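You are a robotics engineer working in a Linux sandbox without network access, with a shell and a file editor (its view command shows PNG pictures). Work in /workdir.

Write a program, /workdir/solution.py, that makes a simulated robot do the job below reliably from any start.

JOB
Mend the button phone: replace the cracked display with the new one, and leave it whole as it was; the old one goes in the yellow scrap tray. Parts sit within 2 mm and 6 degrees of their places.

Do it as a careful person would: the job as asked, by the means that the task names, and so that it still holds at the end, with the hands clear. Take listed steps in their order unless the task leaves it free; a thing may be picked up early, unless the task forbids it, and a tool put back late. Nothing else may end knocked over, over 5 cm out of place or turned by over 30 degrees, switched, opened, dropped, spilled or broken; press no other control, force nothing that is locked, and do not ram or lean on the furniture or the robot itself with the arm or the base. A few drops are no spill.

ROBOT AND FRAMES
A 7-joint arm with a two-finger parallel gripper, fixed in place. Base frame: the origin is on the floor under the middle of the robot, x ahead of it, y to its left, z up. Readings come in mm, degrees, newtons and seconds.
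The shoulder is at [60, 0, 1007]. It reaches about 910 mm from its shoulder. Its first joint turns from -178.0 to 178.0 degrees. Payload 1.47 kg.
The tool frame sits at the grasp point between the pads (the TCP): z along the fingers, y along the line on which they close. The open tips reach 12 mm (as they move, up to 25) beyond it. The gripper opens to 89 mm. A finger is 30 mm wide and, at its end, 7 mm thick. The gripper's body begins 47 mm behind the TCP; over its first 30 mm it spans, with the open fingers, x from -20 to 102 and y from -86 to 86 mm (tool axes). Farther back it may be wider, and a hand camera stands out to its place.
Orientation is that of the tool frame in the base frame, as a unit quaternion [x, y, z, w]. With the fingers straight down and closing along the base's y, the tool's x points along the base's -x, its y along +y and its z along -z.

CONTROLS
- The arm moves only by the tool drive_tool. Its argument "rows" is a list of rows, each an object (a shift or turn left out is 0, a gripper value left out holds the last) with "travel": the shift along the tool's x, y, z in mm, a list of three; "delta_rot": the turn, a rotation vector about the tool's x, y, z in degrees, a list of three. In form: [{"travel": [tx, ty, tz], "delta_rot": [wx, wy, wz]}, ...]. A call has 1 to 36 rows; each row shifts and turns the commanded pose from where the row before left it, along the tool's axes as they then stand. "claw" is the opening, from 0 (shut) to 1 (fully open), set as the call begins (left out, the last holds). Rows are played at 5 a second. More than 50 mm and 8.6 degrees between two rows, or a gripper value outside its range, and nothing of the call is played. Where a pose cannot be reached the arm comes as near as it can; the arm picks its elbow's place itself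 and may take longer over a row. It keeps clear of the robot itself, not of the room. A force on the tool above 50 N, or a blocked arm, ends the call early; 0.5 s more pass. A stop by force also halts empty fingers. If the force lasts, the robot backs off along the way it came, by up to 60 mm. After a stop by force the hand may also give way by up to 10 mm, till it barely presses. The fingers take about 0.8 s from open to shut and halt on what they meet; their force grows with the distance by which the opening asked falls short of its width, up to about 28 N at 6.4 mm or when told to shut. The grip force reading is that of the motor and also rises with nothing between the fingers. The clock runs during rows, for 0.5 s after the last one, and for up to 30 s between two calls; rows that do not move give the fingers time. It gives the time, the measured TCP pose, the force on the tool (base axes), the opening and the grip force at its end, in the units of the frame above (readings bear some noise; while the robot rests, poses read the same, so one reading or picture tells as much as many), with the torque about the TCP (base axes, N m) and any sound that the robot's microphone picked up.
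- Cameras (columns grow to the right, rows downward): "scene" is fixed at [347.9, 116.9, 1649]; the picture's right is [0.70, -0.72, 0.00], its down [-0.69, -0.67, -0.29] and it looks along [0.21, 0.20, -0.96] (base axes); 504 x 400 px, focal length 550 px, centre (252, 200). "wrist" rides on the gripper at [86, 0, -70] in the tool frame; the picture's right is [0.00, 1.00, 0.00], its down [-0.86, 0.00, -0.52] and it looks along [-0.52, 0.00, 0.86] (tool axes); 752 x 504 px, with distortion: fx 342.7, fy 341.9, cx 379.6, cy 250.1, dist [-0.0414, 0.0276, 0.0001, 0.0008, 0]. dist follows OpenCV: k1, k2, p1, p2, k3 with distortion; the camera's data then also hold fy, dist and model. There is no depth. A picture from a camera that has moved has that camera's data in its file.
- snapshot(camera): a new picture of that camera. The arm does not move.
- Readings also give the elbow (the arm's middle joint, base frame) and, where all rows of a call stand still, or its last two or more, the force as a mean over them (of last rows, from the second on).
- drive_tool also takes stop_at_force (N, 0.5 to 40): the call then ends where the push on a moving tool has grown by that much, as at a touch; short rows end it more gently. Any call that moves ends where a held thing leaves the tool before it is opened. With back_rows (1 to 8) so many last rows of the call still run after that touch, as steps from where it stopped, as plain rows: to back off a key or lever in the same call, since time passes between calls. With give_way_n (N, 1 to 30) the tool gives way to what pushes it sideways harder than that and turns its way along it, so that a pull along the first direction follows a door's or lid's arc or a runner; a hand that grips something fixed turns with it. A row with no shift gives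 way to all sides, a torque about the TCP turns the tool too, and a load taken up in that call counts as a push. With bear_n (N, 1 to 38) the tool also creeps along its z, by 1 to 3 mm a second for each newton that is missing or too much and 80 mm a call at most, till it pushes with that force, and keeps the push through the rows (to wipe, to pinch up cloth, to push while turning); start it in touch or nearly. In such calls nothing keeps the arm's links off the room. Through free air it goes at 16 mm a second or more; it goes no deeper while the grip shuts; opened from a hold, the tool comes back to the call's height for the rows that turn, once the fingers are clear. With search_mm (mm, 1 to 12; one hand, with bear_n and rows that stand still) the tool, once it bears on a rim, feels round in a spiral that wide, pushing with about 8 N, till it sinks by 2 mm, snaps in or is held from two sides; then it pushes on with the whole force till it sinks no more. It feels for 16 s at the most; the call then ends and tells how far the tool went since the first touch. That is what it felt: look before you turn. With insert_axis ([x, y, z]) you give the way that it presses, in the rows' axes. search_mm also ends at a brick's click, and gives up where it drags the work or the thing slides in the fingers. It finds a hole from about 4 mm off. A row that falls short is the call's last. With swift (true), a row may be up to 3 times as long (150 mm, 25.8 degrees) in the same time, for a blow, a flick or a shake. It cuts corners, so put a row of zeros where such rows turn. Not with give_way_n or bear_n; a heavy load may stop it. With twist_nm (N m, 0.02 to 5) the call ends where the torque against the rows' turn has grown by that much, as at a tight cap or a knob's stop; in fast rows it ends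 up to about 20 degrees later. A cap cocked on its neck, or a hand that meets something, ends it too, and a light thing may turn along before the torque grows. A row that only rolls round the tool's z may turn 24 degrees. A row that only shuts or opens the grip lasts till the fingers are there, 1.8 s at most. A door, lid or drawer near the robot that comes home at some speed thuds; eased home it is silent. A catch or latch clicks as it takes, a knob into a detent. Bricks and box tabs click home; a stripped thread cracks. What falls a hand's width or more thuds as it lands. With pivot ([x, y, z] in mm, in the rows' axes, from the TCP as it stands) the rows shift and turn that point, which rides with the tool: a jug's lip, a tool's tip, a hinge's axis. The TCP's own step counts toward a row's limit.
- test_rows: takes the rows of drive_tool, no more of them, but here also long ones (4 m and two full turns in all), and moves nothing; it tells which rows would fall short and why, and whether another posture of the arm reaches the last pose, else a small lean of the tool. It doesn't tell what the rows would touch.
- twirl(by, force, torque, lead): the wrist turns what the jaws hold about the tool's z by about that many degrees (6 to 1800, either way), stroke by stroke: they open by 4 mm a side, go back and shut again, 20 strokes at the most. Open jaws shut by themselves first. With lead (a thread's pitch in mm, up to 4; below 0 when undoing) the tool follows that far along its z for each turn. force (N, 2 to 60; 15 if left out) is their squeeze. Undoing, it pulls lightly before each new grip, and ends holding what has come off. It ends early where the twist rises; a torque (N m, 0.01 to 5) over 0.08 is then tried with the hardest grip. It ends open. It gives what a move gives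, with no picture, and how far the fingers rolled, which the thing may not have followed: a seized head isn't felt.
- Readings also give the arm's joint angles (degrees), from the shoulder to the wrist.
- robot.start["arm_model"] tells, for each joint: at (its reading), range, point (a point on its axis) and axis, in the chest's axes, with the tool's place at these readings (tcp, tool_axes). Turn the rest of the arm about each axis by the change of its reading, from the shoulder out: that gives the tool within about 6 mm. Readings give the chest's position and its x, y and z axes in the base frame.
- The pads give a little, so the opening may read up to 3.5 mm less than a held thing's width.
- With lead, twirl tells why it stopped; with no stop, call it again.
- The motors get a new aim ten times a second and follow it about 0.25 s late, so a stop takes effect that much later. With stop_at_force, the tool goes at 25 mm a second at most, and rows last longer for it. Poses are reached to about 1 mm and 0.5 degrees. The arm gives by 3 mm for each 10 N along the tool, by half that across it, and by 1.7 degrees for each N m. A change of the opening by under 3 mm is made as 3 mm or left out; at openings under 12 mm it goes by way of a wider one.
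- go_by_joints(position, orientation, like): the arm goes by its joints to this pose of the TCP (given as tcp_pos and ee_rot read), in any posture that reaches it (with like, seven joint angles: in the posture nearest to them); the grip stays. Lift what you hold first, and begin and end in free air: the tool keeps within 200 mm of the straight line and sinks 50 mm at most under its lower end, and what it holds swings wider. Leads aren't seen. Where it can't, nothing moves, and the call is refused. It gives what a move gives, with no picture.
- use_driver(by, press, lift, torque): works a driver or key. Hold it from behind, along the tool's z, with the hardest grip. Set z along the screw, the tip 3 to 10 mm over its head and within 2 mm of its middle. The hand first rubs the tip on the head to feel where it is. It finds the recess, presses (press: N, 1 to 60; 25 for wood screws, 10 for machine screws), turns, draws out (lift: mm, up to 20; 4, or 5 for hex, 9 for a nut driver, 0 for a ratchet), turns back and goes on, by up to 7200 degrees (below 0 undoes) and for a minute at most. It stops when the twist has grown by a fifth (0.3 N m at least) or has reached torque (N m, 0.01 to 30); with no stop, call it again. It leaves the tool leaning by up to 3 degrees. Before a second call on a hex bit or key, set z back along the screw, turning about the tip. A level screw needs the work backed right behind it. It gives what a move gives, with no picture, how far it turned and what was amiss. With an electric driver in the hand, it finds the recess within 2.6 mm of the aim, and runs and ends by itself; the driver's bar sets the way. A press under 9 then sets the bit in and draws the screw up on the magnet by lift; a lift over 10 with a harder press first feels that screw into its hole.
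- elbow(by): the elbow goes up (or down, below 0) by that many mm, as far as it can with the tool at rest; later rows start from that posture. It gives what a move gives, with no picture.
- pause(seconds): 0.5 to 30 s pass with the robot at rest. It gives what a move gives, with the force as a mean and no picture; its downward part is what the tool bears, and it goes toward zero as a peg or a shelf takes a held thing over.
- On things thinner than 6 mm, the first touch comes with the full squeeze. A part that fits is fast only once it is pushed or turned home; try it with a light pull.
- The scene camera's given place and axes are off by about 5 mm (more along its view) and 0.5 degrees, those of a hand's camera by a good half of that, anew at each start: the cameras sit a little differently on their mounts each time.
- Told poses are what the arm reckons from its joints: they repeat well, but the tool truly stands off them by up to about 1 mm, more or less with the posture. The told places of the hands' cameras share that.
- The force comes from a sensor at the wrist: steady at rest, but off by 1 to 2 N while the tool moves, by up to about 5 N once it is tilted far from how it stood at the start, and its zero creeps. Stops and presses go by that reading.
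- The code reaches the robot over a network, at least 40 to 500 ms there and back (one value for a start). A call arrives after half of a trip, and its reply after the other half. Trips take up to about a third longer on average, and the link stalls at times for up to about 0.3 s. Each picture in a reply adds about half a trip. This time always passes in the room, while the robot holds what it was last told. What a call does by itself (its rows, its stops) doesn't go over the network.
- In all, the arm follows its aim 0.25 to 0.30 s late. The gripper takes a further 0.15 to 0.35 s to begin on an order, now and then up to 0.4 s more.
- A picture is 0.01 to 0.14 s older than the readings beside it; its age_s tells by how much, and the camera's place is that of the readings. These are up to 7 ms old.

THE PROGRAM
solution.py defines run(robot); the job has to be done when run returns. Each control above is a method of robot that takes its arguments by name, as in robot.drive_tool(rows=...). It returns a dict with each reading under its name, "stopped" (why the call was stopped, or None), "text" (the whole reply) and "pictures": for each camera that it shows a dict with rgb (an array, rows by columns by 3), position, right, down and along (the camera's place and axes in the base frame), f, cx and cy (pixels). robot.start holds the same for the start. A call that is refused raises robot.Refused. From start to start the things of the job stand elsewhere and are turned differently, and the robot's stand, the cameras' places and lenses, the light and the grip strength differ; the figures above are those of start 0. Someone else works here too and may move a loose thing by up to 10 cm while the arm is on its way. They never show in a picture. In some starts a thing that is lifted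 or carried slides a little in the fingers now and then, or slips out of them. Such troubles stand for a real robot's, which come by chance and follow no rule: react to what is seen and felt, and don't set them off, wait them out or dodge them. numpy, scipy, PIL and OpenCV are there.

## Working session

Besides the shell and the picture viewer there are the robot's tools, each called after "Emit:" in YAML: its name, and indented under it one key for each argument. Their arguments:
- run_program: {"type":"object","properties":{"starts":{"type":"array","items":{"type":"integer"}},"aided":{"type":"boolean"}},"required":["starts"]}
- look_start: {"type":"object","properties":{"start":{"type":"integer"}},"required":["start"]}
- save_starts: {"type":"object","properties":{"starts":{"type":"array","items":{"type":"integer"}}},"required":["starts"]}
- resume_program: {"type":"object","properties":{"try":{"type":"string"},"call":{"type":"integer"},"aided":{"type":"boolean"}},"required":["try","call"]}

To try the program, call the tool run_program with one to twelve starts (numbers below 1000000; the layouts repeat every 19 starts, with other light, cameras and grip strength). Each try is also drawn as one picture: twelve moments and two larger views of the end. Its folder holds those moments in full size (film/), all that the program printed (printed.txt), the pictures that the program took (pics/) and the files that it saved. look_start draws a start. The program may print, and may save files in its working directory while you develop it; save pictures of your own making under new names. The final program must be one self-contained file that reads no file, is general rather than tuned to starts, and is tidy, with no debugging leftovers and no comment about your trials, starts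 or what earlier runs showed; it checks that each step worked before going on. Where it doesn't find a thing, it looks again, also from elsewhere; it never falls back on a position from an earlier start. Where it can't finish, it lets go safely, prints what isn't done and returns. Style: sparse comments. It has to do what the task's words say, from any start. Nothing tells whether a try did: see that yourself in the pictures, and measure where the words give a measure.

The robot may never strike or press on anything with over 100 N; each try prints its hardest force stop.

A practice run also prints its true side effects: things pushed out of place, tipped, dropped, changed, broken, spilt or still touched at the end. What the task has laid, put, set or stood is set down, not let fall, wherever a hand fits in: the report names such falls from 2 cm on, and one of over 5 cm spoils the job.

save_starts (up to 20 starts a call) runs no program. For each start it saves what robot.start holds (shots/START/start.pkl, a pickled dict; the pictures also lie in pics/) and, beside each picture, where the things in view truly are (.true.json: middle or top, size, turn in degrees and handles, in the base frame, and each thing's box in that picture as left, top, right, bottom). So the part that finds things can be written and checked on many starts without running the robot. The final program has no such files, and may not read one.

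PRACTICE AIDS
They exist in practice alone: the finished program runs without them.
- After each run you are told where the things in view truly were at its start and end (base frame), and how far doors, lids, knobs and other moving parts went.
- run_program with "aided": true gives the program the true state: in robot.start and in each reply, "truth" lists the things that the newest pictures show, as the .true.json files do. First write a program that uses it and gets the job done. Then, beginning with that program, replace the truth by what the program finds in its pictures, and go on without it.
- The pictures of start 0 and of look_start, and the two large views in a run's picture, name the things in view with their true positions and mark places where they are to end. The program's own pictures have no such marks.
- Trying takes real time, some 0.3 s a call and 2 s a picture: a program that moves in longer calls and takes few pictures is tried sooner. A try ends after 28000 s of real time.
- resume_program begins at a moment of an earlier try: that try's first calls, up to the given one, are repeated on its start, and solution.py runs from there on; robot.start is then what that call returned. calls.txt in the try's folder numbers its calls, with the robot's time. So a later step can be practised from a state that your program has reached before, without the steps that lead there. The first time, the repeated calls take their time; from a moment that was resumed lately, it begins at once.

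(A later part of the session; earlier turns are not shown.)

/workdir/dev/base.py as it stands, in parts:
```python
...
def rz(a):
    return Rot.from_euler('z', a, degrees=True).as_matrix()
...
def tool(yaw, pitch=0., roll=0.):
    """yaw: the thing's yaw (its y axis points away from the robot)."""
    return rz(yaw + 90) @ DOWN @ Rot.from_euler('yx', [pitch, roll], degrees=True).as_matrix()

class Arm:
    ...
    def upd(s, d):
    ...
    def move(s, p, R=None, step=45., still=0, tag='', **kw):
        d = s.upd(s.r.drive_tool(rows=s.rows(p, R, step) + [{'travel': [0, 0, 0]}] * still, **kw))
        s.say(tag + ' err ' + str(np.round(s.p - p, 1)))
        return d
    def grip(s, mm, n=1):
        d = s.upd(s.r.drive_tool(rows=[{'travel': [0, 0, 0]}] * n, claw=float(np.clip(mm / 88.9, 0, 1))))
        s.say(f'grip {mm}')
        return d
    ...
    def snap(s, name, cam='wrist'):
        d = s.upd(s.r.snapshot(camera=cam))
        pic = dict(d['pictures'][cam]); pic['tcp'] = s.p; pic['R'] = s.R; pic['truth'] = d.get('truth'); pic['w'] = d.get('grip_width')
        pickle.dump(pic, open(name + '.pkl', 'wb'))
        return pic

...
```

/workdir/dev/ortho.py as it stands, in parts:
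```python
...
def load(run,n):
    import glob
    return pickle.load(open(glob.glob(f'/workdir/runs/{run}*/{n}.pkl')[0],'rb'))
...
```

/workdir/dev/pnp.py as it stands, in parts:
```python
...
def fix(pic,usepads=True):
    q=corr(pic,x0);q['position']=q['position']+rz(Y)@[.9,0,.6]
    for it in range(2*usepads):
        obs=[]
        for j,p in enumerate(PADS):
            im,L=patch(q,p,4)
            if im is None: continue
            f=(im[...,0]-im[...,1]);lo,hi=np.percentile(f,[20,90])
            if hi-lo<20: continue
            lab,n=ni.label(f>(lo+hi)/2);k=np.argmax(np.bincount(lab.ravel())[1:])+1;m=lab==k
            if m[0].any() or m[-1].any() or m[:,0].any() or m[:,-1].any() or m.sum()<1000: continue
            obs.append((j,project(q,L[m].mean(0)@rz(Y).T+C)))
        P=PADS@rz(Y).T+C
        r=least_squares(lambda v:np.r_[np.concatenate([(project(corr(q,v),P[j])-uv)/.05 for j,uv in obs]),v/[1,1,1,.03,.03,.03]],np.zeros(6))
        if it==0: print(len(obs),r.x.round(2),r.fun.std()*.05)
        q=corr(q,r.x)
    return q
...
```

View /workdir/pics/a.png

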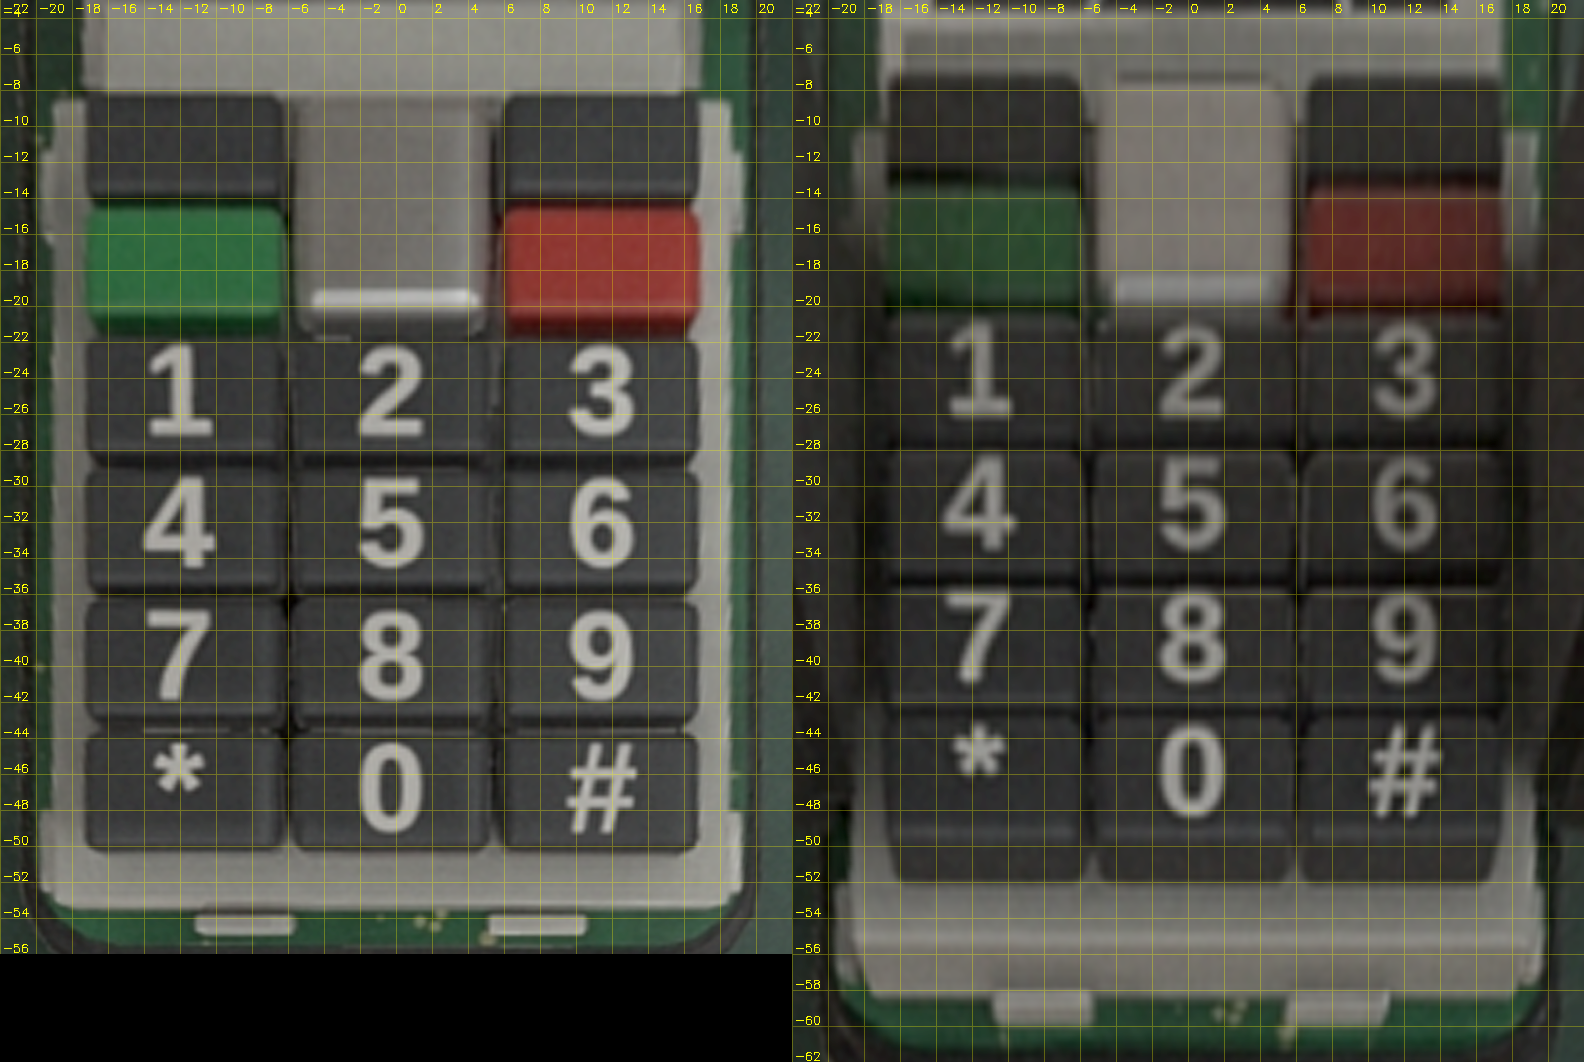

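View /workdir/pics/b.png

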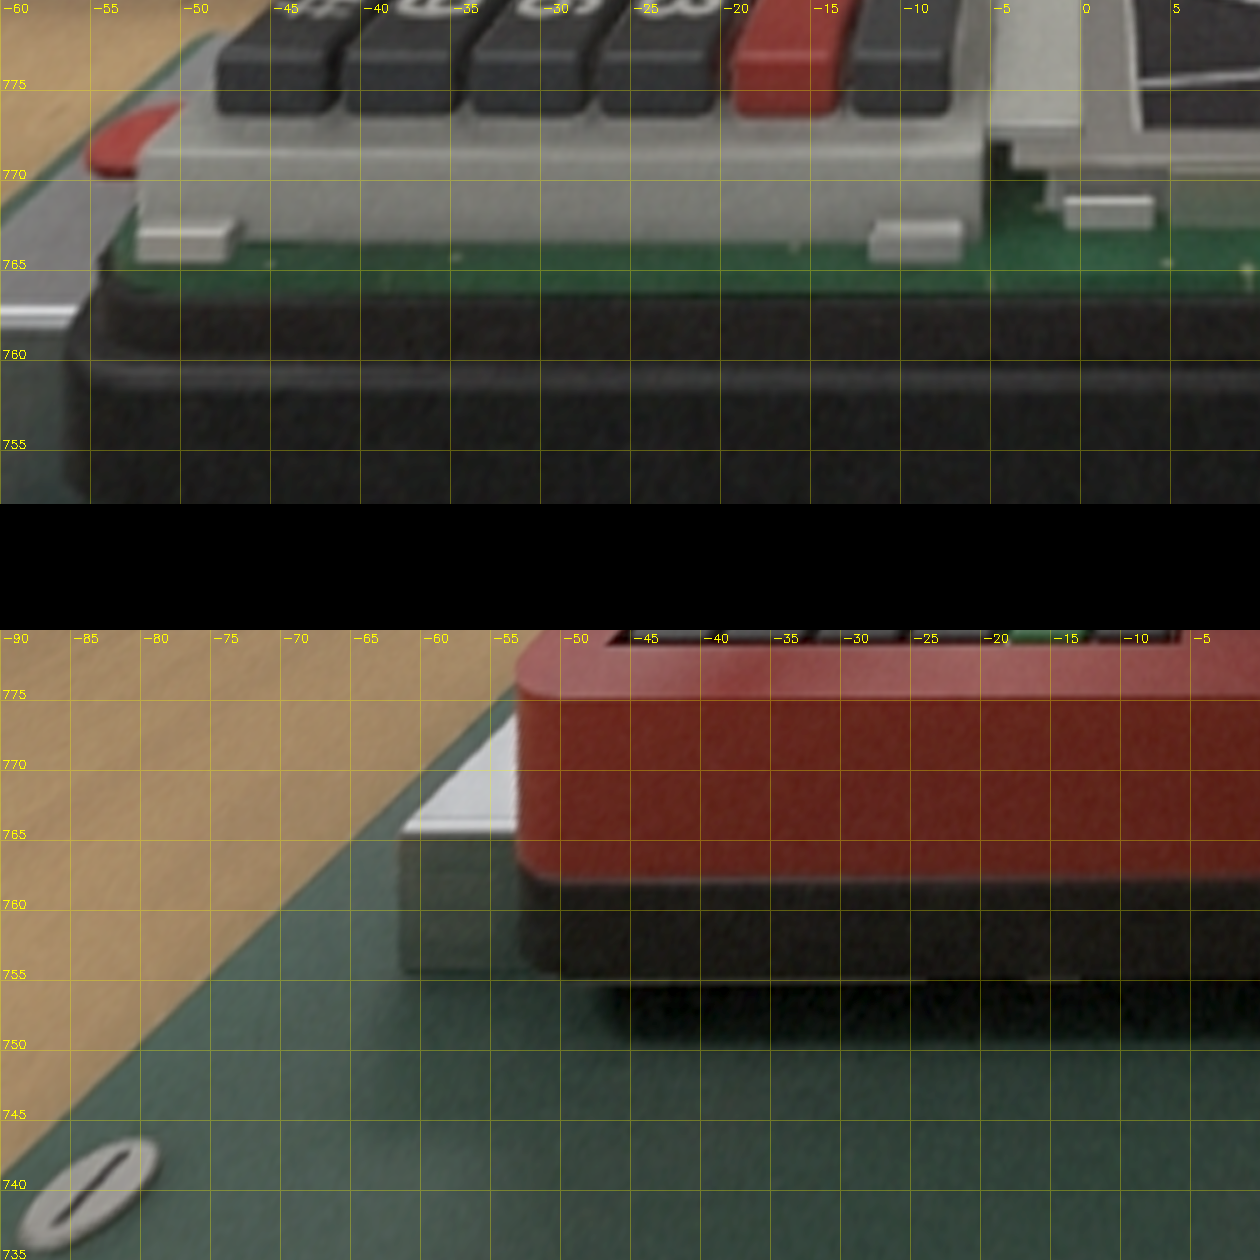

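```bash
cd /workdir/dev; cat > p1_head.py <<'EOF'
"""Replace the cracked display of the button phone.

Cover, keypad and bezel (with the earpiece in it) are lifted off and laid aside, the cracked display goes to the
scrap tray, and the phone is built up again round the new one. Things are found by fitting edge models to the
pictures. Lengths are in mm and angles in degrees; a pose is a 4 x 4 matrix whose y runs to the top of the phone.
"""
import cv2
import numpy as np
from scipy.spatial.transform import Rotation


def pose(x=0., y=0., z=0., yaw=0.):
    c, s = np.cos(np.radians(yaw)), np.sin(np.radians(yaw))
    return np.array([[c, -s, 0, x], [s, c, 0, y], [0, 0, 1, z], [0, 0, 0, 1]], float)


def twist(v):
    T = pose(*v[:3])
    T[:3, :3] = Rotation.from_rotvec(v[3:6], degrees=True).as_matrix()
    return T


def offset(A, B):
    """Shift and rotation vector from A to B, in the axes of A."""
    D = inv(A) @ B
    return np.r_[D[:3, 3], Rotation.from_matrix(D[:3, :3]).as_rotvec(degrees=True)]


def apply(T, points):
    return np.asarray(points, float) @ T[:3, :3].T + T[:3, 3]


def yaw_of(T):
    return np.degrees(np.arctan2(T[1, 0], T[0, 0]))


def tilt_of(T):
    return np.degrees(np.arccos(min(T[2, 2], 1.)))


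def level(T, z=None):
    return pose(T[0, 3], T[1, 3], T[2, 3] if z is None else z, yaw_of(T))


def raised(T, dz):
    return pose(z=dz) @ T


inv, norm = np.linalg.inv, np.linalg.norm

EOF
cat > p2_shapes.py <<'EOF'

# An edge sample is a row of point, direction and colour weights; the weighted colour is higher on its left.
LIGHT, DARK, ANY = (.33, .34, .33), (-.33, -.34, -.33), (0, 0, 0)
RED, NOT_RED, GREEN = (.8, -.6, -.2), (-.8, .6, .2), (-.8, .8, 0)
YELLOW, BLUE = (.5, .3, -.8), (-.8, .2, .6)


def line(a, b, colour, pitch=1.2):
    a, b = np.array(a, float), np.array(b, float)
    n = max(1, round(norm(b - a) / pitch))
    return np.array([np.r_[a + (b - a) * (i + .5) / n, (b - a) / norm(b - a), colour] for i in range(n)])


def arc(x, y, z, r, colour, n=12, start=0, span=360):
    angles = np.radians(start + span * (np.arange(n) + .5) / n)
    return np.array([[x + r * c, y + r * s, z, -s, c, 0, *colour] for c, s in zip(np.cos(angles), np.sin(angles))])


def box(half, y0, y1, z, colour, sides='nrfl', x=0., trim=1., pitch=1.2):
    """The near, right, far and left sides of a level rectangle."""
    x0, x1 = x - half, x + half
    ends = {'n': ((x0 + trim, y0, z), (x1 - trim, y0, z)), 'r': ((x1, y0 + trim, z), (x1, y1 - trim, z)),
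            'f': ((x1 - trim, y1, z), (x0 + trim, y1, z)), 'l': ((x0, y1 - trim, z), (x0, y0 + trim, z))}
    return np.vstack([line(*ends[side], colour, pitch) for side in sides])


def tip_depth(opening):
    """How far the fingertips reach beyond the TCP; they swing on links of 55 mm."""
    return np.sqrt(55. ** 2 - (opening / 2 - 9.) ** 2) - 30.

EOF
cat > p3_view.py <<'EOF'

class View:
    """A picture with its camera's pose and, for the wrist camera, the hand that hides some of it."""

    def __init__(self, picture, mount=np.eye(4), tool=None, opening=None):
        self.rgb = np.asarray(picture['rgb'], np.float32)
        told = pose(*picture['position'])
        axes = np.array([picture['right'], picture['down'], picture['along']], float).T
        told[:3, :3] = Rotation.from_matrix(axes).as_matrix()
        self.camera = told @ mount
        self.focal = np.array([picture['f'], picture.get('fy', picture['f'])])
        self.centre = np.array([picture['cx'], picture['cy']])
        self.dist = picture.get('dist', np.zeros(5))
        self.tool, self.opening = tool, opening

    def project(self, points):
        q = apply(inv(self.camera), points)
        depth = np.maximum(q[..., 2], 1.)
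        x, y = np.clip(q[..., 0] / depth, -3, 3), np.clip(q[..., 1] / depth, -3, 3)
        k1, k2, p1, p2, k3 = self.dist
        r = x * x + y * y
        g = 1 + r * (k1 + r * (k2 + r * k3))
        bent = [x * g + 2 * p1 * x * y + p2 * (r + 2 * x * x), y * g + 2 * p2 * x * y + p1 * (r + 2 * y * y)]
        return np.stack(bent, -1) * self.focal + self.centre

    def sample(self, uv):
        uv = uv.astype(np.float32)
        return cv2.remap(self.rgb, uv[..., 0], uv[..., 1], cv2.INTER_CUBIC, borderMode=cv2.BORDER_REPLICATE)

    def sees(self, points, blocks=()):
        """Which points are in the picture and behind neither the fingers nor a block (pose, low, high corner)."""
        uv = self.project(points)
        seen = ((uv > 3) & (uv < np.array(self.rgb.shape[1::-1]) - 4)).all(-1)
        blocks = list(blocks)
        if self.tool is not None:
            y, z = self.opening / 2, tip_depth(self.opening)
            for side in (self.tool, self.tool @ pose(yaw=180)):
                blocks += [(side, (-16, y + .3, z - 45), (16, y + 10, z)),
                           (side, (-21, y + 2, z - 90), (21, y + 45, z - 32))]
        for T, low, high in blocks:
            eye = apply(inv(T), self.camera[:3, 3])
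            ray = apply(inv(T), points) - eye + 1e-9
            a, b = (np.array(low) - eye) / ray, (np.array(high) - eye) / ray
            seen &= np.minimum(a, b).max(-1) > np.minimum(np.maximum(a, b).min(-1), 1)
        return seen

    def edges(self, shape, T, reach):
        """For each sample, the best edge within reach pixels across it: its place, normal and strength."""
        uv = self.project(apply(T, shape[:, :3]))
        along = self.project(apply(T, shape[:, :3] + .2 * shape[:, 3:6])) - uv
        along /= norm(along, axis=1, keepdims=True) + 1e-9
        normal = np.stack([along[:, 1], -along[:, 0]], 1)
        steps = np.arange(-reach - 1.5, reach + 1.51, .5)
        path = uv[:, None] + steps[:, None] * normal[:, None]
        profile = sum(self.sample(path + k * along[:, None]) for k in (-1, 0, 1)) / 3
        slope = profile[:, 4:] + profile[:, 3:-1] - profile[:, 1:-3] - profile[:, :-4]
        slope /= 1.5 * (profile.mean(1, keepdims=True) + 12)
        response = np.where(shape[:, 6:].any(1)[:, None], (slope * shape[:, None, 6:]).sum(2), .6 * norm(slope, axis=2))
        before, here, after, steps = response[:, :-2], response[:, 1:-1], response[:, 2:], steps[3:-3]
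        peaks = np.where((here >= before) & (here > after), here, 0)
        best = np.arange(len(uv)), np.argmax(np.minimum(peaks, .5) / (1 + (steps / reach) ** 2), 1)
        shift = .25 * (after - before)[best] / np.maximum((2 * here - before - after)[best], 1e-6)
        return uv + (steps[best[1]] + np.clip(shift, -.5, .5))[:, None] * normal, normal, peaks[best]

EOF
cat > geo.py <<'EOF'
import pickle,sys
exec(open('p1_head.py').read()+open('p2_shapes.py').read()+open('p3_view.py').read())
from scipy.optimize import least_squares
V=pickle.load(open('V0.pkl','rb'))
G=float(sys.argv[1]) if len(sys.argv)>1 else 1
PH=pose(564.3,309.7,766,-45)
P0=dict(pr=2.6,sx=32.5,sy=74.5,sz=-17,sr=3,doty=-61.5,dotz=-5,dotr=4,px=40.5,py=82.5,pz=-18.5,
 dx=0,dy=20.5,dw=17,dn=-22,df=22,dz=3.2,sw=15.5,sn=-16.5,sf=20.5,ow=11,on=-21.7,of=-17.2,oz=3.3,
 bx=0,bw=18.5,bn=-23.8,bf=32.3,bz=3.8,ww=15.5,wn=-16.7,wf=20.5,kw=8.3,kn=22.7,kf=32,kz=4.3,gx=0,gw=5.5,gn=25,gf=30,gz=7,
 kx=0,yw=20,yn=-23.7,yz=4.7,ey=-21,ez=5,tz=9,gy0=4.3,gp=7.3,gc=11.8,gh=2.5,ghw=1.75,cw=5.45,cf=15.3,cz=8.6,tf=21.5,lf=29,lz=4.7,lw=17,
 cx=0,vw=24.5,vn=-56.5,vf=56.5,vz=9,hw=18,hn=-51,hf=-6.5,uw=15,un=4,uf=41,bias=0)
def shapes(p):
    globals().update(p)
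    S={}
    S['pads']=np.vstack([arc(x,y,0,pr,RED) for x in(-12,0,12) for y in(-13.5,-22.5,-30.5,-38.5,-46.5)])
    S['near']=np.vstack([arc(x*sx,-sy,sz,sr,LIGHT) for x in(-1,1)]+[arc(0,doty,dotz,dotr,RED,16)])
    S['far']=np.vstack([arc(x*sx,sy,sz,sr,LIGHT) for x in(-1,1)])
    S['plate']=box(px,-py,py,pz,BLUE,'rfl',trim=5,pitch=5.01)
    d=np.vstack([box(dw,dn,df,dz,LIGHT,'rfl'),box(sw,sn,sf,dz,DARK),box(ow,on,of,oz,YELLOW,pitch=1.25)]);d[:,:2]+=[dx,dy];S['disp']=d
    d=np.vstack([box(bw,bn,bf,bz,LIGHT,'nrl'),box(ww,wn,wf,bz,DARK),box(kw,kn,kf,kz,DARK,'rl',trim=2,pitch=1.3),box(kw,kn,kf,bz,DARK,'n',trim=2,pitch=1.25),box(gw,gn,gf,gz,LIGHT,x=gx,pitch=1)]);d[:,:2]+=[bx,20.5];S['bez']=d
    d=[box(yw,yn,23,yz,LIGHT,'rl',trim=8,pitch=1.22),box(yw,yn,0,0,LIGHT,'n',trim=15,pitch=1.25),box(lw,0,lf,lz,LIGHT,'f')]
    for c in(-1,0,1):
        d+=[box(4,ey,0,ez,DARK,'n',x=c*gc)]
        for r in range(4):
            if r==3 and c: continue
            y=gy0-gp*r;d+=[box(ghw,y-gh,y+gh,tz,LIGHT,'nfrl' if (c,r) in((0,3),) else 'nf',x=c*gc,pitch=.75)]
    for c,col in((-1,GREEN),(1,RED)): d+=[box(cw,cf-5.6,cf,cz,col,'rfl',x=c*gc,pitch=1.25),box(cw,0,tf,cz,DARK,'f',x=c*gc,pitch=1.25)]
    d=np.vstack(d);d[:,:2]+=[kx,-29];S['key']=d
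    d=np.vstack([box(vw,vn,vf,vz,RED,'rfl',trim=9,pitch=2.07),box(hw,hn,hf,vz,NOT_RED,'n',pitch=2),box(hw,hn,hf,vz,DARK,'rfl',pitch=2.02),box(uw,un,uf,vz,NOT_RED,'n',pitch=2)]);d[:,0]+=cx;S['cov']=d
    return S
use={'b1':'pads near far plate bez','b2':'pads bez','d1':'pads near far plate disp','d2':'pads disp','d3':'pads disp near','e1':'pads near far plate','e2':'pads near far','e3':'pads near far','bheld':'pads near bez plate','dlift':'pads near plate','blift':'pads near plate','dpre':'pads near disp plate',
 'kph0':'near far plate bez key','kph1':'near far plate bez key','kph2':'far plate bez key','kph3':'near far plate bez key','kph4':'near far bez key','kph6':'near far bez key','kheld6':'near plate key',
 'cph0':'near cov plate','cph1':'near cov plate','cph2':'near cov plate','cph6':'near far cov plate','kpre':'near cov plate','cph4a':'near far cov'}
views={n:View(V[n],tool=np.block([[V[n]['R'],V[n]['tcp'][:,None]],[0,0,0,1]]),opening={'bheld':37,'dlift':34,'blift':37,'dpre':42,'kheld6':40,'kpre':62}.get(n,88.8)) for n in use}
for v in views.values(): v.rgb=(160*(v.rgb/160)**G).astype(np.float32)
keys=list(P0);x=np.r_[[P0[k] for k in keys],np.zeros(6*len(use))];x00=x.copy()
_round=round;counts=[];mode=[0]
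def round(v,*a):
    if a: return _round(v,*a)
    if mode[0]==0: counts.append(_round(v)); return counts[-1]
    mode[0]+=1; return counts[mode[0]-2]
shapes(P0)
def build(x):
    mode[0]=1;S=shapes(dict(zip(keys,x)));return {n:np.vstack([S[k] for k in u.split()]) for n,u in use.items()},S
for reach in(3,2,1.5,1.5):
    B,S=build(x);obs={}
    e=x[len(keys):].reshape(-1,6)
    for i,n in enumerate(use):
        T=PH@twist(e[i]);uv,nr,st=views[n].edges(B[n],T,reach)
        ok=(st>.12)&views[n].sees(apply(T,B[n][:,:3]),[(T,(-24,-56,-11),(24,56,8 if 'cov' in use[n] else -1))]);obs[n]=(ok,uv[ok],nr[ok])
    cache={}
    def f(x):
        k=x[:len(keys)].tobytes()
        if k not in cache: cache.clear();cache[k]=build(x)[0]
        B=cache[k];e=x[len(keys):].reshape(-1,6);r=[]
        for i,n in enumerate(use):
            ok,uv,nr=obs[n];r.append((((views[n].project(apply(PH@twist(e[i]),B[n][ok,:3]))-uv)*nr).sum(1)-x[len(keys)-1]*B[n][ok,6:].sum(1))/.15)
        return np.r_[np.concatenate(r),(e/[.3,.3,.3,.03,.03,.05]).ravel(),(x-x00)[:len(keys)]/1.]
    r=least_squares(f,x,loss='soft_l1',max_nfev=8);x=r.x;print(np.median(abs(r.fun))*.15)
print({k:float(_round(v,2)) for k,v in zip(keys,x)})
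if len(sys.argv)>2:
  for n,e in zip(use,x[len(keys):].reshape(-1,6)): print(n,e.round(2))
EOF
time python3 geo.py 1 v; python3 geo.py 2.2
```

```text
0.17255994254261633
0.1445184409086561
0.1436322858486414
0.13606135729102886
{'pr': 2.64, 'sx': 33.19, 'sy': 75.46, 'sz': -17.7, 'sr': 2.97, 'doty': -63.35, 'dotz': -5.6, 'dotr': 3.97, 'px': 41.55, 'py': 83.55, 'pz': -18.74, 'dx': 0.03, 'dy': 20.55, 'dw': 16.87, 'dn': -22.0, 'df': 21.81, 'dz': 3.23, 'sw': 15.57, 'sn': -16.53, 'sf': 20.63, 'ow': 11.04, 'on': -21.58, 'of': -17.18, 'oz': 3.21, 'bx': 0.06, 'bw': 18.45, 'bn': -24.09, 'bf': 32.29, 'bz': 3.69, 'ww': 15.58, 'wn': -16.36, 'wf': 20.98, 'kw': 8.59, 'kn': 22.56, 'kf': 32.0, 'kz': 3.91, 'gx': -0.05, 'gw': 5.42, 'gn': 25.32, 'gf': 29.67, 'gz': 7.1, 'kx': 0.06, 'yw': 20.03, 'yn': -23.21, 'yz': 4.73, 'ey': -20.45, 'ez': 5.14, 'tz': 9.52, 'gy0': 5.07, 'gp': 7.41, 'gc': 11.8, 'gh': 2.4, 'ghw': 1.55, 'cw': 5.48, 'cf': 15.91, 'cz': 9.02, 'tf': 22.29, 'lf': 29.59, 'lz': 5.17, 'lw': 17.0, 'cx': 0.01, 'vw': 24.72, 'vn': -56.54, 'vf': 56.96, 'vz': 8.69, 'hw': 18.41, 'hn': -51.15, 'hf': -5.49, 'uw': 15.0, 'un': 4.81, 'uf': 41.0, 'bias': 0.24}
b1 [-0.02  0.03 -0.11  0.    0.1   0.01]
b2 [-0.63 -0.18 -0.22 -0.   -0.14  0.23]
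d1 [-0.01  0.02 -0.05  0.03  0.07 -0.  ]
d2 [-0.08 -0.04 -0.09 -0.07  0.11 -0.09]
d3 [ 0.01 -0.04 -0.1  -0.06  0.01 -0.01]
e1 [ 0.01  0.03 -0.08  0.07  0.07 -0.02]
e2 [-0.64 -0.21 -0.31 -0.13  0.02  0.19]
e3 [-0.03 -0.06 -0.32 -0.31 -0.    0.05]
bheld [ 0.11  0.06 -0.21  0.03  0.14 -0.16]
dlift [-0.   -0.02  0.04  0.01  0.08 -0.  ]
blift [ 0.   -0.02  0.04  0.    0.06 -0.02]
dpre [-0.01  0.03 -0.07  0.05  0.04 -0.01]
kph0 [ 0.08 -0.18 -0.53 -0.05  0.04 -0.15]
kph1 [-0.25 -0.47 -0.85  0.08  0.01 -0.11]
kph2 [ 0.15 -0.24 -0.24  0.04  0.06 -0.14]
kph3 [ 0.25  0.2  -0.01  0.33 -0.02 -0.12]
kph4 [-0.22 -0.51 -0.28 -0.14  0.07 -0.05]
kph6 [-0.47 -0.06 -0.38 -0.1   0.16  0.06]
kheld6 [ 0.24  0.56 -0.34  0.03  0.16 -0.12]
cph0 [ 0.25 -0.1  -0.29  0.02  0.08 -0.13]
cph1 [ 0.34 -0.19 -0.56  0.06  0.07 -0.14]
cph2 [ 0.61  0.32 -0.26  0.05  0.03 -0.16]
cph6 [ 0.19 -0.05 -0.63 -0.08  0.03 -0.17]
kpre [ 0.22  0.13 -0.1   0.1   0.16 -0.09]
cph4a [ 1.12 -0.5  -0.64  0.19 -0.07 -0.08]
0.3816248785475851
0.16152199818275062
0.14754543083262134
0.14625715744572623
{'pr': 2.42, 'sx': 33.18, 'sy': 75.41, 'sz': -17.74, 'sr': 2.95, 'doty': -63.0, 'dotz': -5.26, 'dotr': 3.95, 'px': 42.15, 'py': 85.25, 'pz': -20.01, 'dx': 0.03, 'dy': 20.59, 'dw': 16.85, 'dn': -21.98, 'df': 21.79, 'dz': 3.15, 'sw': 15.58, 'sn': -16.54, 'sf': 20.66, 'ow': 11.21, 'on': -21.66, 'of': -17.08, 'oz': 3.15, 'bx': 0.03, 'bw': 18.44, 'bn': -23.88, 'bf': 32.46, 'bz': 3.53, 'ww': 15.62, 'wn': -16.31, 'wf': 21.14, 'kw': 8.64, 'kn': 22.61, 'kf': 32.02, 'kz': 3.81, 'gx': -0.04, 'gw': 5.4, 'gn': 25.41, 'gf': 29.73, 'gz': 7.0, 'kx': 0.03, 'yw': 20.04, 'yn': -23.04, 'yz': 4.55, 'ey': -20.37, 'ez': 3.9, 'tz': 9.54, 'gy0': 5.12, 'gp': 7.4, 'gc': 11.96, 'gh': 2.35, 'ghw': 1.53, 'cw': 5.48, 'cf': 15.39, 'cz': 8.98, 'tf': 22.29, 'lf':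 29.65, 'lz': 5.13, 'lw': 17.0, 'cx': 0.0, 'vw': 24.45, 'vn': -56.51, 'vf': 56.49, 'vz': 8.8, 'hw': 18.36, 'hn': -50.89, 'hf': -5.75, 'uw': 15.0, 'un': 4.12, 'uf': 41.0, 'bias': 0.14}
real	1m2.283s
user	1m7.569s
sys	0m0.765s
```

```bash
cd /workdir; cat > dev/e5.py <<'EOF'
def run(robot):
    a = Arm(robot)
    c = np.array([564.3, 309.7, 0]); yaw = -45
    P = lambda x, y, z: c * [1, 1, 0] + rz(yaw) @ [x, y, z]
    R = tool(yaw)
    a.move(P(0, 0, 810), R, step=3, still=5)
    p0 = a.p.copy(); R0 = a.R.copy(); cmd = np.zeros(3)
    rng = np.random.default_rng(0)
    def go(t, n, still=0, smooth=True, rot=0, **kw):
        nonlocal cmd
        u = np.linspace(0, 1, n + 1); s = np.diff(u * u * (3 - 2 * u) if smooth else u)
        a.upd(robot.drive_tool(rows=[{'travel': (np.array(t) * k).tolist(), 'delta_rot': [0, 0, rot * k]} for k in s] + [{'travel': [0, 0, 0]}] * still, **kw))
        cmd = cmd + t
        return np.round(R0.T @ (a.p - p0) - cmd, 2).tolist()
    for name, d, n, st, sm in (('30 in 8 smooth', 30, 8, 0, 1), ('10 in 8 smooth', 10, 8, 0, 1), ('10 in 3', 10, 3, 3, 0), ('3 in 10', 3, 10, 0, 0), ('3 in 3', 3, 3, 0, 0), ('1.2 in 1', 1.2, 1, 0, 0)):
        print(name)
        for i in range(4):
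            lat = rng.uniform(-.5, .5, 2)
            print('  ', lat.round(2), go([*lat, -d], n, st, sm), go([0, 0, 0], 4), '|', go([0, 0, d], n, st, sm), go([0, 0, 0], 4))
    print('guarded')
    for i in range(5):
        lat = rng.uniform(-.5, .5, 2)
        print('  ', lat.round(2), go([*lat, -3], 2), go([0, 0, 3], 8, 0, 0, stop_at_force=3))
    print('long')
    for i in range(3):
        print('  ', go([0, 150, 0], 10), go([0, 0, 0], 4), go([0, -150, 0], 10), go([0, 0, 0], 4))
    print('rot')
    tot = 0
    for r, d in ((.2, 0), (.2, 0), (.2, 0), (.2, 0), (-.2, 1.2), (-.2, -1.2), (-.2, 1.2), (-.2, -1.2), (.3, 1.2), (-.3, -1.2), (1, 0), (-.8, 0), (1, 0), (-1.2, 0)):
        tot += r; e = go([0, 0, d], 1, rot=r); pic = a.snap('t')
        print('  ', round(tot, 2), d, e, round(np.degrees(np.arctan2(pic['right'][1], pic['right'][0])) - 135, 3), a.d['joint angles'] if 'joint angles' in a.d else '')
    a.move(P(-90, -10, 850), R, step=20)
    a.move(P(130, -10, 850), R, step=20, still=3)
    for w in (89, 75, 62, 48, 30, 15):
        a.grip(w, 3); w = a.d['grip_width']; pic = a.snap('t'); pic['w'] = w; pickle.dump(pic, open(f'f{round(w)}.pkl', 'wb'))
EOF
cat dev/base.py dev/e5.py > solution.py
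```

```text
(no output)
```

Emit:
resume_program:
  try: "004_start0"
  call: 52
  aided: true

```text
start 0: the program ran to its end; ended at 304 s after 161 calls; force stops 0; side effects: none; picture: runs/007_start0/film.png
truly, at the start (base frame, mm): new display middle [689.0, 223.0, 753.0], turned -58.0 degrees; display bezel middle [582.0, 327.0, 769.0], turned -45.0 degrees; keypad middle [546.0, 292.0, 771.0], turned -45.0 degrees; front cover middle [564.0, 310.0, 768.0], turned -45.0 degrees; cracked display middle [579.0, 324.0, 768.0], turned -45.0 degrees; yellow scrap tray top [451.0, 423.0, 744.0], turned -45.0 degrees; scrap tray middle [451.0, 423.0, 751.0], turned -45.0 degrees; display rest middle [663.0, 162.0, 745.0], turned -58.0 degrees
truly, at the end (base frame, mm): new display middle [689.0, 223.0, 753.0], turned -58.0 degrees; display bezel middle [582.0, 327.0, 769.0], turned -45.0 degrees; earpiece middle [598.0, 344.0, 772.0], turned -45.0 degrees; keypad middle [546.0, 292.0, 771.0], turned -45.0 degrees; cracked display middle [579.0, 324.0, 768.0], turned -45.0 degrees; yellow scrap tray top [451.0, 423.0, 744.0], turned -45.0 degrees; display rest middle [663.0, 162.0, 745.0], turned -58.0 degrees; round cell middle [808.0, 68.0, 776.0], turned -45.0 degrees; round cell middle [834.0, 95.0, 776.0], turned -45.0 degrees; round cell middle [833.0, 42.0, 776.0], turned -45.0 degrees; round cell middle [860.0, 69.0, 776.0], turned -45.0 degrees; torch lens middle [738.0, -19.0, 746.0], turned -45.0 degrees; button phone leaflet middle [678.0, 492.0, 873.0], turned -46.0 degrees; round cell middle [885.0, 44.0, 776.0], turned -45.0 degrees; cell rack middle [872.0, 30.0, 749.0], turned -45.0 degrees; scrap tray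 middle [451.0, 423.0, 751.0], turned -45.0 degrees
, -0.2]
   [-0.27  0.12] [-1.55, -1.29, -0.1] [-1.41, -1.29, 0.0] | [-1.19, -0.23, -0.1] [-1.19, -0.66, -0.5]
guarded
   [-0.42  0.33] [-2.13, -1.06, -1.0] [-1.13, -0.64, 0.3]
   [ 0.29 -0.26] [-1.99, -0.66, -0.2] [-1.42, -0.38, 0.6]
   [ 0.38 -0.44] [-1.87, -1.42, -0.2] [-1.37, -0.5, 0.9]
   [-0.16 -0.35] [-1.42, -0.51, 0.2] [-1.06, -0.57, 0.9]
   [-0.05  0.3 ] [-1.8, -0.94, 0.1] [-1.65, -0.66, 1.2]
long
   [-1.65, -0.26, 0.39] [-1.58, -0.47, 0.59] [-1.29, -1.01, 0.9] [-1.29, -0.87, 0.6]
   [-2.15, -0.33, 0.79] [-2.08, -0.82, 0.89] [-1.29, -0.45, 0.7] [-1.22, -0.38, 0.8]
   [-2.15, -0.47, 0.79] [-2.08, -0.82, 0.79] [-1.08, -1.37, 0.2] [-1.08, -1.08, 0.0]
rot
   0.2 0 [-1.08, -1.08, 0.1] -0.405 
   0.4 0 [-1.15, -1.15, 0.1] -0.397 
   0.6 0 [-1.08, -1.08, 0.0] -0.908 
   0.8 0 [-1.08, -1.08, 0.1] -0.912 
   0.6 1.2 [-1.22, -0.8, 1.0] -0.932 
   0.4 -1.2 [-0.87, -1.01, 1.2] -0.429 
   0.2 1.2 [-1.22, -0.94, 1.1] -0.429 
   0.0 -1.2 [-0.87, -1.15, 1.1] -0.421 
   0.3 1.2 [-1.15, -0.87, 0.9] -0.413 
   0.0 -1.2 [-1.01, -1.01, 0.9] -0.429 
   1.0 0 [-1.01, -0.87, 1.0] -1.139 
   0.2 0 [-1.93, -0.94, 1.0] -0.425 
   1.2 0 [-2.07, -0.94, 0.9] -1.455 
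   0.0 0 [-1.93, -1.08, 1.1] -0.454 
 err [-1.  -1.3  0.6] t 290.5 [492.6, 365.0, 850.6] F [0.5, -0.8, -0.5] M [0.12, 0.09, -0.01] w 88.8 0.0 None [74, 31, -39, 102, 24, 55, 160] []
 err [ 1.2  0.9 -0.6] t 293.9 [650.4, 211.6, 849.4] F [0.4, -0.7, -0.6] M [0.09, 0.07, -0.01] w 88.8 0.0 None [46, 43, -37, 83, 28, 63, 139] ['mean force: [0.56, -0.71, -0.5]']
grip 89 t 295.1 [650.4, 211.6, 849.5] F [0.4, -0.7, -0.6] M [0.1, 0.07, 0.0] w 88.8 0.0 None [46, 43, -37, 83, 28, 63, 139] ['mean force: [0.39, -0.68, -0.63]']
grip 75 t 296.9 [650.4, 211.6, 849.5] F [0.4, -0.6, -0.7] M [0.09, 0.07, 0.0] w 74.8 0.1 None [46, 43, -37, 83, 28, 63, 139] ['mean force: [0.37, -0.64, -0.63]']
grip 62 t 298.7 [650.4, 211.6, 849.5] F [0.4, -0.7, -0.7] M [0.09, 0.06, -0.01] w 61.9 0.0 None [46, 43, -37, 83, 28, 63, 139] ['mean force: [0.36, -0.64, -0.63]']
grip 48 t 300.5 [650.4, 211.6, 849.5] F [0.3, -0.6, -0.6] M [0.08, 0.06, -0.01] w 48.1 0.0 None [46, 43, -37, 83, 28, 63, 139] ['mean force: [0.31, -0.61, -0.63]']
grip 30 t 302.5 [650.4, 211.6, 849.5] F [0.4, -0.7, -0.6] M [0.08, 0.08, -0.01] w 30.0 0.1 None [46, 43, -37, 83, 28, 63, 139] ['mean force: [0.33, -0.6, -0.64]']
grip 15 t 304.3 [650.4, 211.6, 849.5] F [0.3, -0.6, -0.6] M [0.08, 0.07, -0.01] w 14.7 0.0 None [46, 43, -37, 83, 28, 63, 139] ['mean force: [0.34, -0.61, -0.64]']
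```

Emit:
save_starts:
  starts: [19,20,21,22,23,24,25,26,27,28,29,30,31,32,33,34,35,36,37,38]

```text
shots/19: start.pkl, pics/000_scene.true.json, pics/000_wrist.true.json
shots/20: start.pkl, pics/000_scene.true.json, pics/000_wrist.true.json
shots/21: start.pkl, pics/000_scene.true.json, pics/000_wrist.true.json
shots/22: start.pkl, pics/000_scene.true.json, pics/000_wrist.true.json
shots/23: start.pkl, pics/000_scene.true.json, pics/000_wrist.true.json
shots/24: start.pkl, pics/000_scene.true.json, pics/000_wrist.true.json
shots/25: start.pkl, pics/000_scene.true.json, pics/000_wrist.true.json
shots/26: start.pkl, pics/000_scene.true.json, pics/000_wrist.true.json
shots/27: start.pkl, pics/000_scene.true.json, pics/000_wrist.true.json
shots/28: start.pkl, pics/000_scene.true.json, pics/000_wrist.true.json
shots/29: start.pkl, pics/000_scene.true.json, pics/000_wrist.true.json
shots/30: start.pkl, pics/000_scene.true.json, pics/000_wrist.true.json
shots/31: start.pkl, pics/000_scene.true.json, pics/000_wrist.true.json
shots/32: start.pkl, pics/000_scene.true.json, pics/000_wrist.true.json
shots/33: start.pkl, pics/000_scene.true.json, pics/000_wrist.true.json
shots/34: start.pkl, pics/000_scene.true.json, pics/000_wrist.true.json
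shots/35: start.pkl, pics/000_scene.true.json, pics/000_wrist.true.json
shots/36: start.pkl, pics/000_scene.true.json, pics/000_wrist.true.json
shots/37: start.pkl, pics/000_scene.true.json, pics/000_wrist.true.json
shots/38: start.pkl, pics/000_scene.true.json, pics/000_wrist.true.json
```

```bash
cd /workdir; cat runs/007*/printed.txt | cut -c1-200; ls runs/007*; python3 -c "
import json,pickle
for i in (0,19,38,1,20,4,23,14,33):
    d=pickle.load(open(f'shots/{i}/start.pkl','rb'))
    T={}
    for c in ('scene','wrist'):
        for t in json.load(open(f'shots/{i}/pics/000_{c}.true.json'))['things']: T[t['name']]=t
    print(i,d['tcp_pos'],d['pictures']['scene']['position'],d['pictures']['scene']['f'],d['pictures']['wrist']['f'],d['pictures']['wrist']['cx'],d['pictures']['wrist']['dist'],T['new display']['centre'],T['new display']['yaw'],T['yellow scrap tray']['top'])
import cv2,numpy as np
ims=[cv2.resize(cv2.imread(f'/workdir/shots/{i}/pics/000_wrist.png'),None,fx=.33,fy=.33,interpolation=cv2.INTER_AREA) for i in range(36)]
cv2.imwrite('pics/a.png',np.vstack([np.hstack(ims[i:i+6]) for i in range(0,36,6)]))
"
```

```text
 err [-0.2  0.4 -0.1] t 75.8 [564.1, 310.1, 809.9] F [0.3, -0.3, -0.1] M [0.05, 0.05, -0.01] w 88.8 0.1 None [61, 40, -36, 96, 28, 53, 150] ['mean force: [0.23, -0.25, -0.09]']
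30 in 8 smooth
   [ 0.14 -0.23] [0.16, 0.14, -0.5] [0.16, 0.28, -0.2] | [0.36, 0.16, -0.0] [0.07, 0.16, -0.4]
   [-0.46 -0.48] [-0.23, 0.76, -0.4] [-0.23, 0.76, -0.1] | [0.04, 0.29, 0.3] [-0.17, 0.36, -0.1]
   [0.31 0.41] [0.02, -0.36, -0.5] [0.09, -0.43, -0.3] | [0.01, 0.44, -0.0] [-0.13, 0.44, -0.3]
   [0.11 0.23] [0.06, -0.02, -0.7] [0.13, -0.09, -0.4] | [-0.17, -0.14, -0.3] [-0.1, -0.07, -0.1]
10 in 8 smooth
   [0.04 0.44] [-0.16, -0.23, -0.4] [-0.09, -0.16, -0.1] | [-0.28, 0.06, -0.5] [-0.43, 0.06, -0.7]
   [ 0.32 -0.5 ] [0.3, -0.23, -0.2] [0.3, -0.23, -0.1] | [0.39, 0.28, -0.3] [0.25, 0.13, -0.5]
   [ 0.36 -0.47] [-0.27, -0.26, -0.3] [-0.2, -0.19, -0.0] | [-0.32, -0.04, -0.8] [-0.32, -0.04, -0.7]
   [ 0.23 -0.32] [-0.78, -0.5, 0.3] [-0.64, -0.5, 0.5] | [-0.34, -0.77, -0.3] [-0.41, -0.7, -0.5]
10 in 3
   [0.36 0.04] [-0.15, -0.68, -0.0] [-0.15, -0.68, -0.0] | [-0.42, -0.81, 0.1] [-0.49, -0.88, 0.1]
   [-0.2  -0.08] [-0.31, -0.39, -0.2] [-0.16, -0.39, -0.2] | [-0.5, -0.74, -0.2] [-0.5, -0.74, -0.2]
   [-0.47 -0.38] [-0.12, -0.16, -0.4] [-0.05, -0.09, -0.3] | [-0.24, -0.43, -0.6] [-0.24, -0.43, -0.7]
   [0.17 0.15] [-0.43, -0.16, -0.4] [-0.43, -0.16, -0.4] | [-0.55, -0.72, -0.8] [-0.55, -0.72, -0.7]
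3 in 10
   [ 0.12 -0.12] [-0.81, -0.46, 0.2] [-0.74, -0.54, 0.2] | [-0.6, -0.82, -0.4] [-0.67, -0.89, -0.5]
   [0.5  0.48] [-1.31, -1.23, 0.2] [-1.24, -1.16, 0.3] | [-1.09, -1.16, -0.4] [-1.17, -1.23, -0.6]
   [0.19 0.15] [-1.29, -0.46, -0.9] [-1.29, -0.46, -0.8] | [-1.07, -0.53, -0.2] [-1.21, -0.53, -0.3]
   [ 0.19 -0.11] [-1.47, -0.49, -0.8] [-1.4, -0.42, -0.6] | [-1.4, -0.7, -0.2] [-1.47, -0.63, -0.3]
3 in 3
   [-0.36  0.22] [-1.96, -0.85, -0.8] [-1.25, -0.71, -0.4] | [-0.89, -0.64, 0.1] [-1.03, -0.64, -0.2]
   [ 0.03 -0.19] [-1.49, -0.45, -0.8] [-1.35, -0.45, -0.5] | [-1.2, -0.45, 0.1] [-1.27, -0.52, -0.2]
   [-0.01  0.39] [-1.19, -0.98, -0.7] [-1.12, -0.91, -0.4] | [-1.11, -0.91, 0.2] [-1.26, -0.91, -0.1]
   [ 0.43 -0.14] [-1.7, -1.05, -0.5] [-1.62, -0.98, -0.2] | [-1.55, -0.91, 0.1] [-1.62, -0.84, -0.2]
1.2 in 1
   [ 0.07 -0.18] [-1.76, -0.87, -0.2] [-1.69, -0.8, -0.1] | [-1.69, -0.8, -0.1] [-1.76, -0.87, -0.2]
   [ 0.09 -0.16] [-1.86, -0.85, -0.1] [-1.93, -0.78, 0.0] | [-1.86, -0.57, -0.1] [-1.93, -0.64, -0.2]
   [-0.11  0.39] [-1.75, -1.1, -0.1] [-1.75, -1.1, 0.0] | [-1.53, -1.17, -0.1] [-1.54, -1.17, -0.2]
   [-0.27  0.12] [-1.55, -1.29, -0.1] [-1.41, -1.29, 0.0] | [-1.19, -0.23, -0.1] [-1.19, -0.66, -0.5]
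guarded
   [-0.42  0.33] [-2.13, -1.06, -1.0] [-1.13, -0.64, 0.3]
   [ 0.29 -0.26] [-1.99, -0.66, -0.2] [-1.42, -0.38, 0.6]
   [ 0.38 -0.44] [-1.87, -1.42, -0.2] [-1.37, -0.5, 0.9]
   [-0.16 -0.35] [-1.42, -0.51, 0.2] [-1.06, -0.57, 0.9]
   [-0.05  0.3 ] [-1.8, -0.94, 0.1] [-1.65, -0.66, 1.2]
long
   [-1.65, -0.26, 0.39] [-1.58, -0.47, 0.59] [-1.29, -1.01, 0.9] [-1.29, -0.87, 0.6]
   [-2.15, -0.33, 0.79] [-2.08, -0.82, 0.89] [-1.29, -0.45, 0.7] [-1.22, -0.38, 0.8]
   [-2.15, -0.47, 0.79] [-2.08, -0.82, 0.79] [-1.08, -1.37, 0.2] [-1.08, -1.08, 0.0]
rot
   0.2 0 [-1.08, -1.08, 0.1] -0.405 
   0.4 0 [-1.15, -1.15, 0.1] -0.397 
   0.6 0 [-1.08, -1.08, 0.0] -0.908 
   0.8 0 [-1.08, -1.08, 0.1] -0.912 
   0.6 1.2 [-1.22, -0.8, 1.0] -0.932 
   0.4 -1.2 [-0.87, -1.01, 1.2] -0.429 
   0.2 1.2 [-1.22, -0.94, 1.1] -0.429 
   0.0 -1.2 [-0.87, -1.15, 1.1] -0.421 
   0.3 1.2 [-1.15, -0.87, 0.9] -0.413 
   0.0 -1.2 [-1.01, -1.01, 0.9] -0.429 
   1.0 0 [-1.01, -0.87, 1.0] -1.139 
   0.2 0 [-1.93, -0.94, 1.0] -0.425 
   1.2 0 [-2.07, -0.94, 0.9] -1.455 
   0.0 0 [-1.93, -1.08, 1.1] -0.454 
 err [-1.  -1.3  0.6] t 290.5 [492.6, 365.0, 850.6] F [0.5, -0.8, -0.5] M [0.12, 0.09, -0.01] w 88.8 0.0 None [74, 31, -39, 102, 24, 55, 160] []
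 err [ 1.2  0.9 -0.6] t 293.9 [650.4, 211.6, 849.4] F [0.4, -0.7, -0.6] M [0.09, 0.07, -0.01] w 88.8 0.0 None [46, 43, -37, 83, 28, 63, 139] ['mean force: [0.56, -0.71, -0.5]']
grip 89 t 295.1 [650.4, 211.6, 849.5] F [0.4, -0.7, -0.6] M [0.1, 0.07, 0.0] w 88.8 0.0 None [46, 43, -37, 83, 28, 63, 139] ['mean force: [0.39, -0.68, -0.63]']
grip 75 t 296.9 [650.4, 211.6, 849.5] F [0.4, -0.6, -0.7] M [0.09, 0.07, 0.0] w 74.8 0.1 None [46, 43, -37, 83, 28, 63, 139] ['mean force: [0.37, -0.64, -0.63]']
grip 62 t 298.7 [650.4, 211.6, 849.5] F [0.4, -0.7, -0.7] M [0.09, 0.06, -0.01] w 61.9 0.0 None [46, 43, -37, 83, 28, 63, 139] ['mean force: [0.36, -0.64, -0.63]']
grip 48 t 300.5 [650.4, 211.6, 849.5] F [0.3, -0.6, -0.6] M [0.08, 0.06, -0.01] w 48.1 0.0 None [46, 43, -37, 83, 28, 63, 139] ['mean force: [0.31, -0.61, -0.63]']
grip 30 t 302.5 [650.4, 211.6, 849.5] F [0.4, -0.7, -0.6] M [0.08, 0.08, -0.01] w 30.0 0.1 None [46, 43, -37, 83, 28, 63, 139] ['mean force: [0.33, -0.6, -0.64]']
grip 15 t 304.3 [650.4, 211.6, 849.5] F [0.3, -0.6, -0.6] M [0.08, 0.07, -0.01] w 14.7 0.0 None [46, 43, -37, 83, 28, 63, 139] ['mean force: [0.34, -0.61, -0.64]']
calls.txt
f15.pkl
f30.pkl
f48.pkl
f62.pkl
f75.pkl
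f89.pkl
film
film.png
pics
printed.txt
solution.py
t.pkl
0 [335.4, 146.8, 1022.8] [ 347.9  116.9 1649. ] 549.5 342.7 379.6 [-0.0414  0.0276  0.0001  0.0008  0.    ] [689.0, 223.0, 753.0] -58.0 [451.0, 423.0, 744.0]
19 [243.3, 363.8, 1068.8] [ 385.    79.8 1630.5] 549.5 342.7 379.6 [-0.0414  0.0276  0.0001  0.0008  0.    ] [689.0, 223.0, 753.0] -58.0 [451.0, 423.0, 744.0]
38 [440.3, 33.2, 1068.5] [ 257.6  273.3 1642.3] 518.1 342.7 379.6 [-0.0414  0.0276  0.0001  0.0008  0.    ] [689.0, 223.0, 753.0] -58.0 [451.0, 423.0, 744.0]
1 [374.7, 173.0, 1003.4] [ 240.8  216.9 1625.6] 549.5 342.7 379.6 [-0.0414  0.0276  0.0001  0.0008  0.    ] [652.0, 316.0, 753.0] -39.0 [416.0, 529.0, 744.0]
20 [474.5, 244.6, 1004.7] [ 227.3  290.4 1631.8] 549.5 342.7 379.6 [-0.0414  0.0276  0.0001  0.0008  0.    ] [652.0, 316.0, 753.0] -39.0 [416.0, 529.0, 744.0]
4 [233.4, 362.0, 1010.0] [ 230.    56.1 1972.6] 549.5 342.7 379.6 [-0.0414  0.0276  0.0001  0.0008  0.    ] [594.0, 264.0, 753.0] -36.0 [381.0, 493.0, 744.0]
23 [346.3, 401.2, 1023.8] [ 595.  -186.3 1438.3] 549.5 342.7 379.6 [-0.0414  0.0276  0.0001  0.0008  0.    ] [594.0, 264.0, 753.0] -36.0 [381.0, 493.0, 744.0]
14 [378.9, 16.8, 1101.2] [ 394.8   67.  1676.5] 549.5 342.7 379.6 [-0.0414  0.0276  0.0001  0.0008  0.    ] [645.0, 302.0, 753.0] -59.0 [435.0, 456.0, 744.0]
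33 [113.0, 356.6, 998.9] [ 388.5  188.1 1697.6] 549.5 342.7 379.6 [-0.0414  0.0276  0.0001  0.0008  0.    ] [645.0, 302.0, 753.0] -59.0 [435.0, 456.0, 744.0]
```

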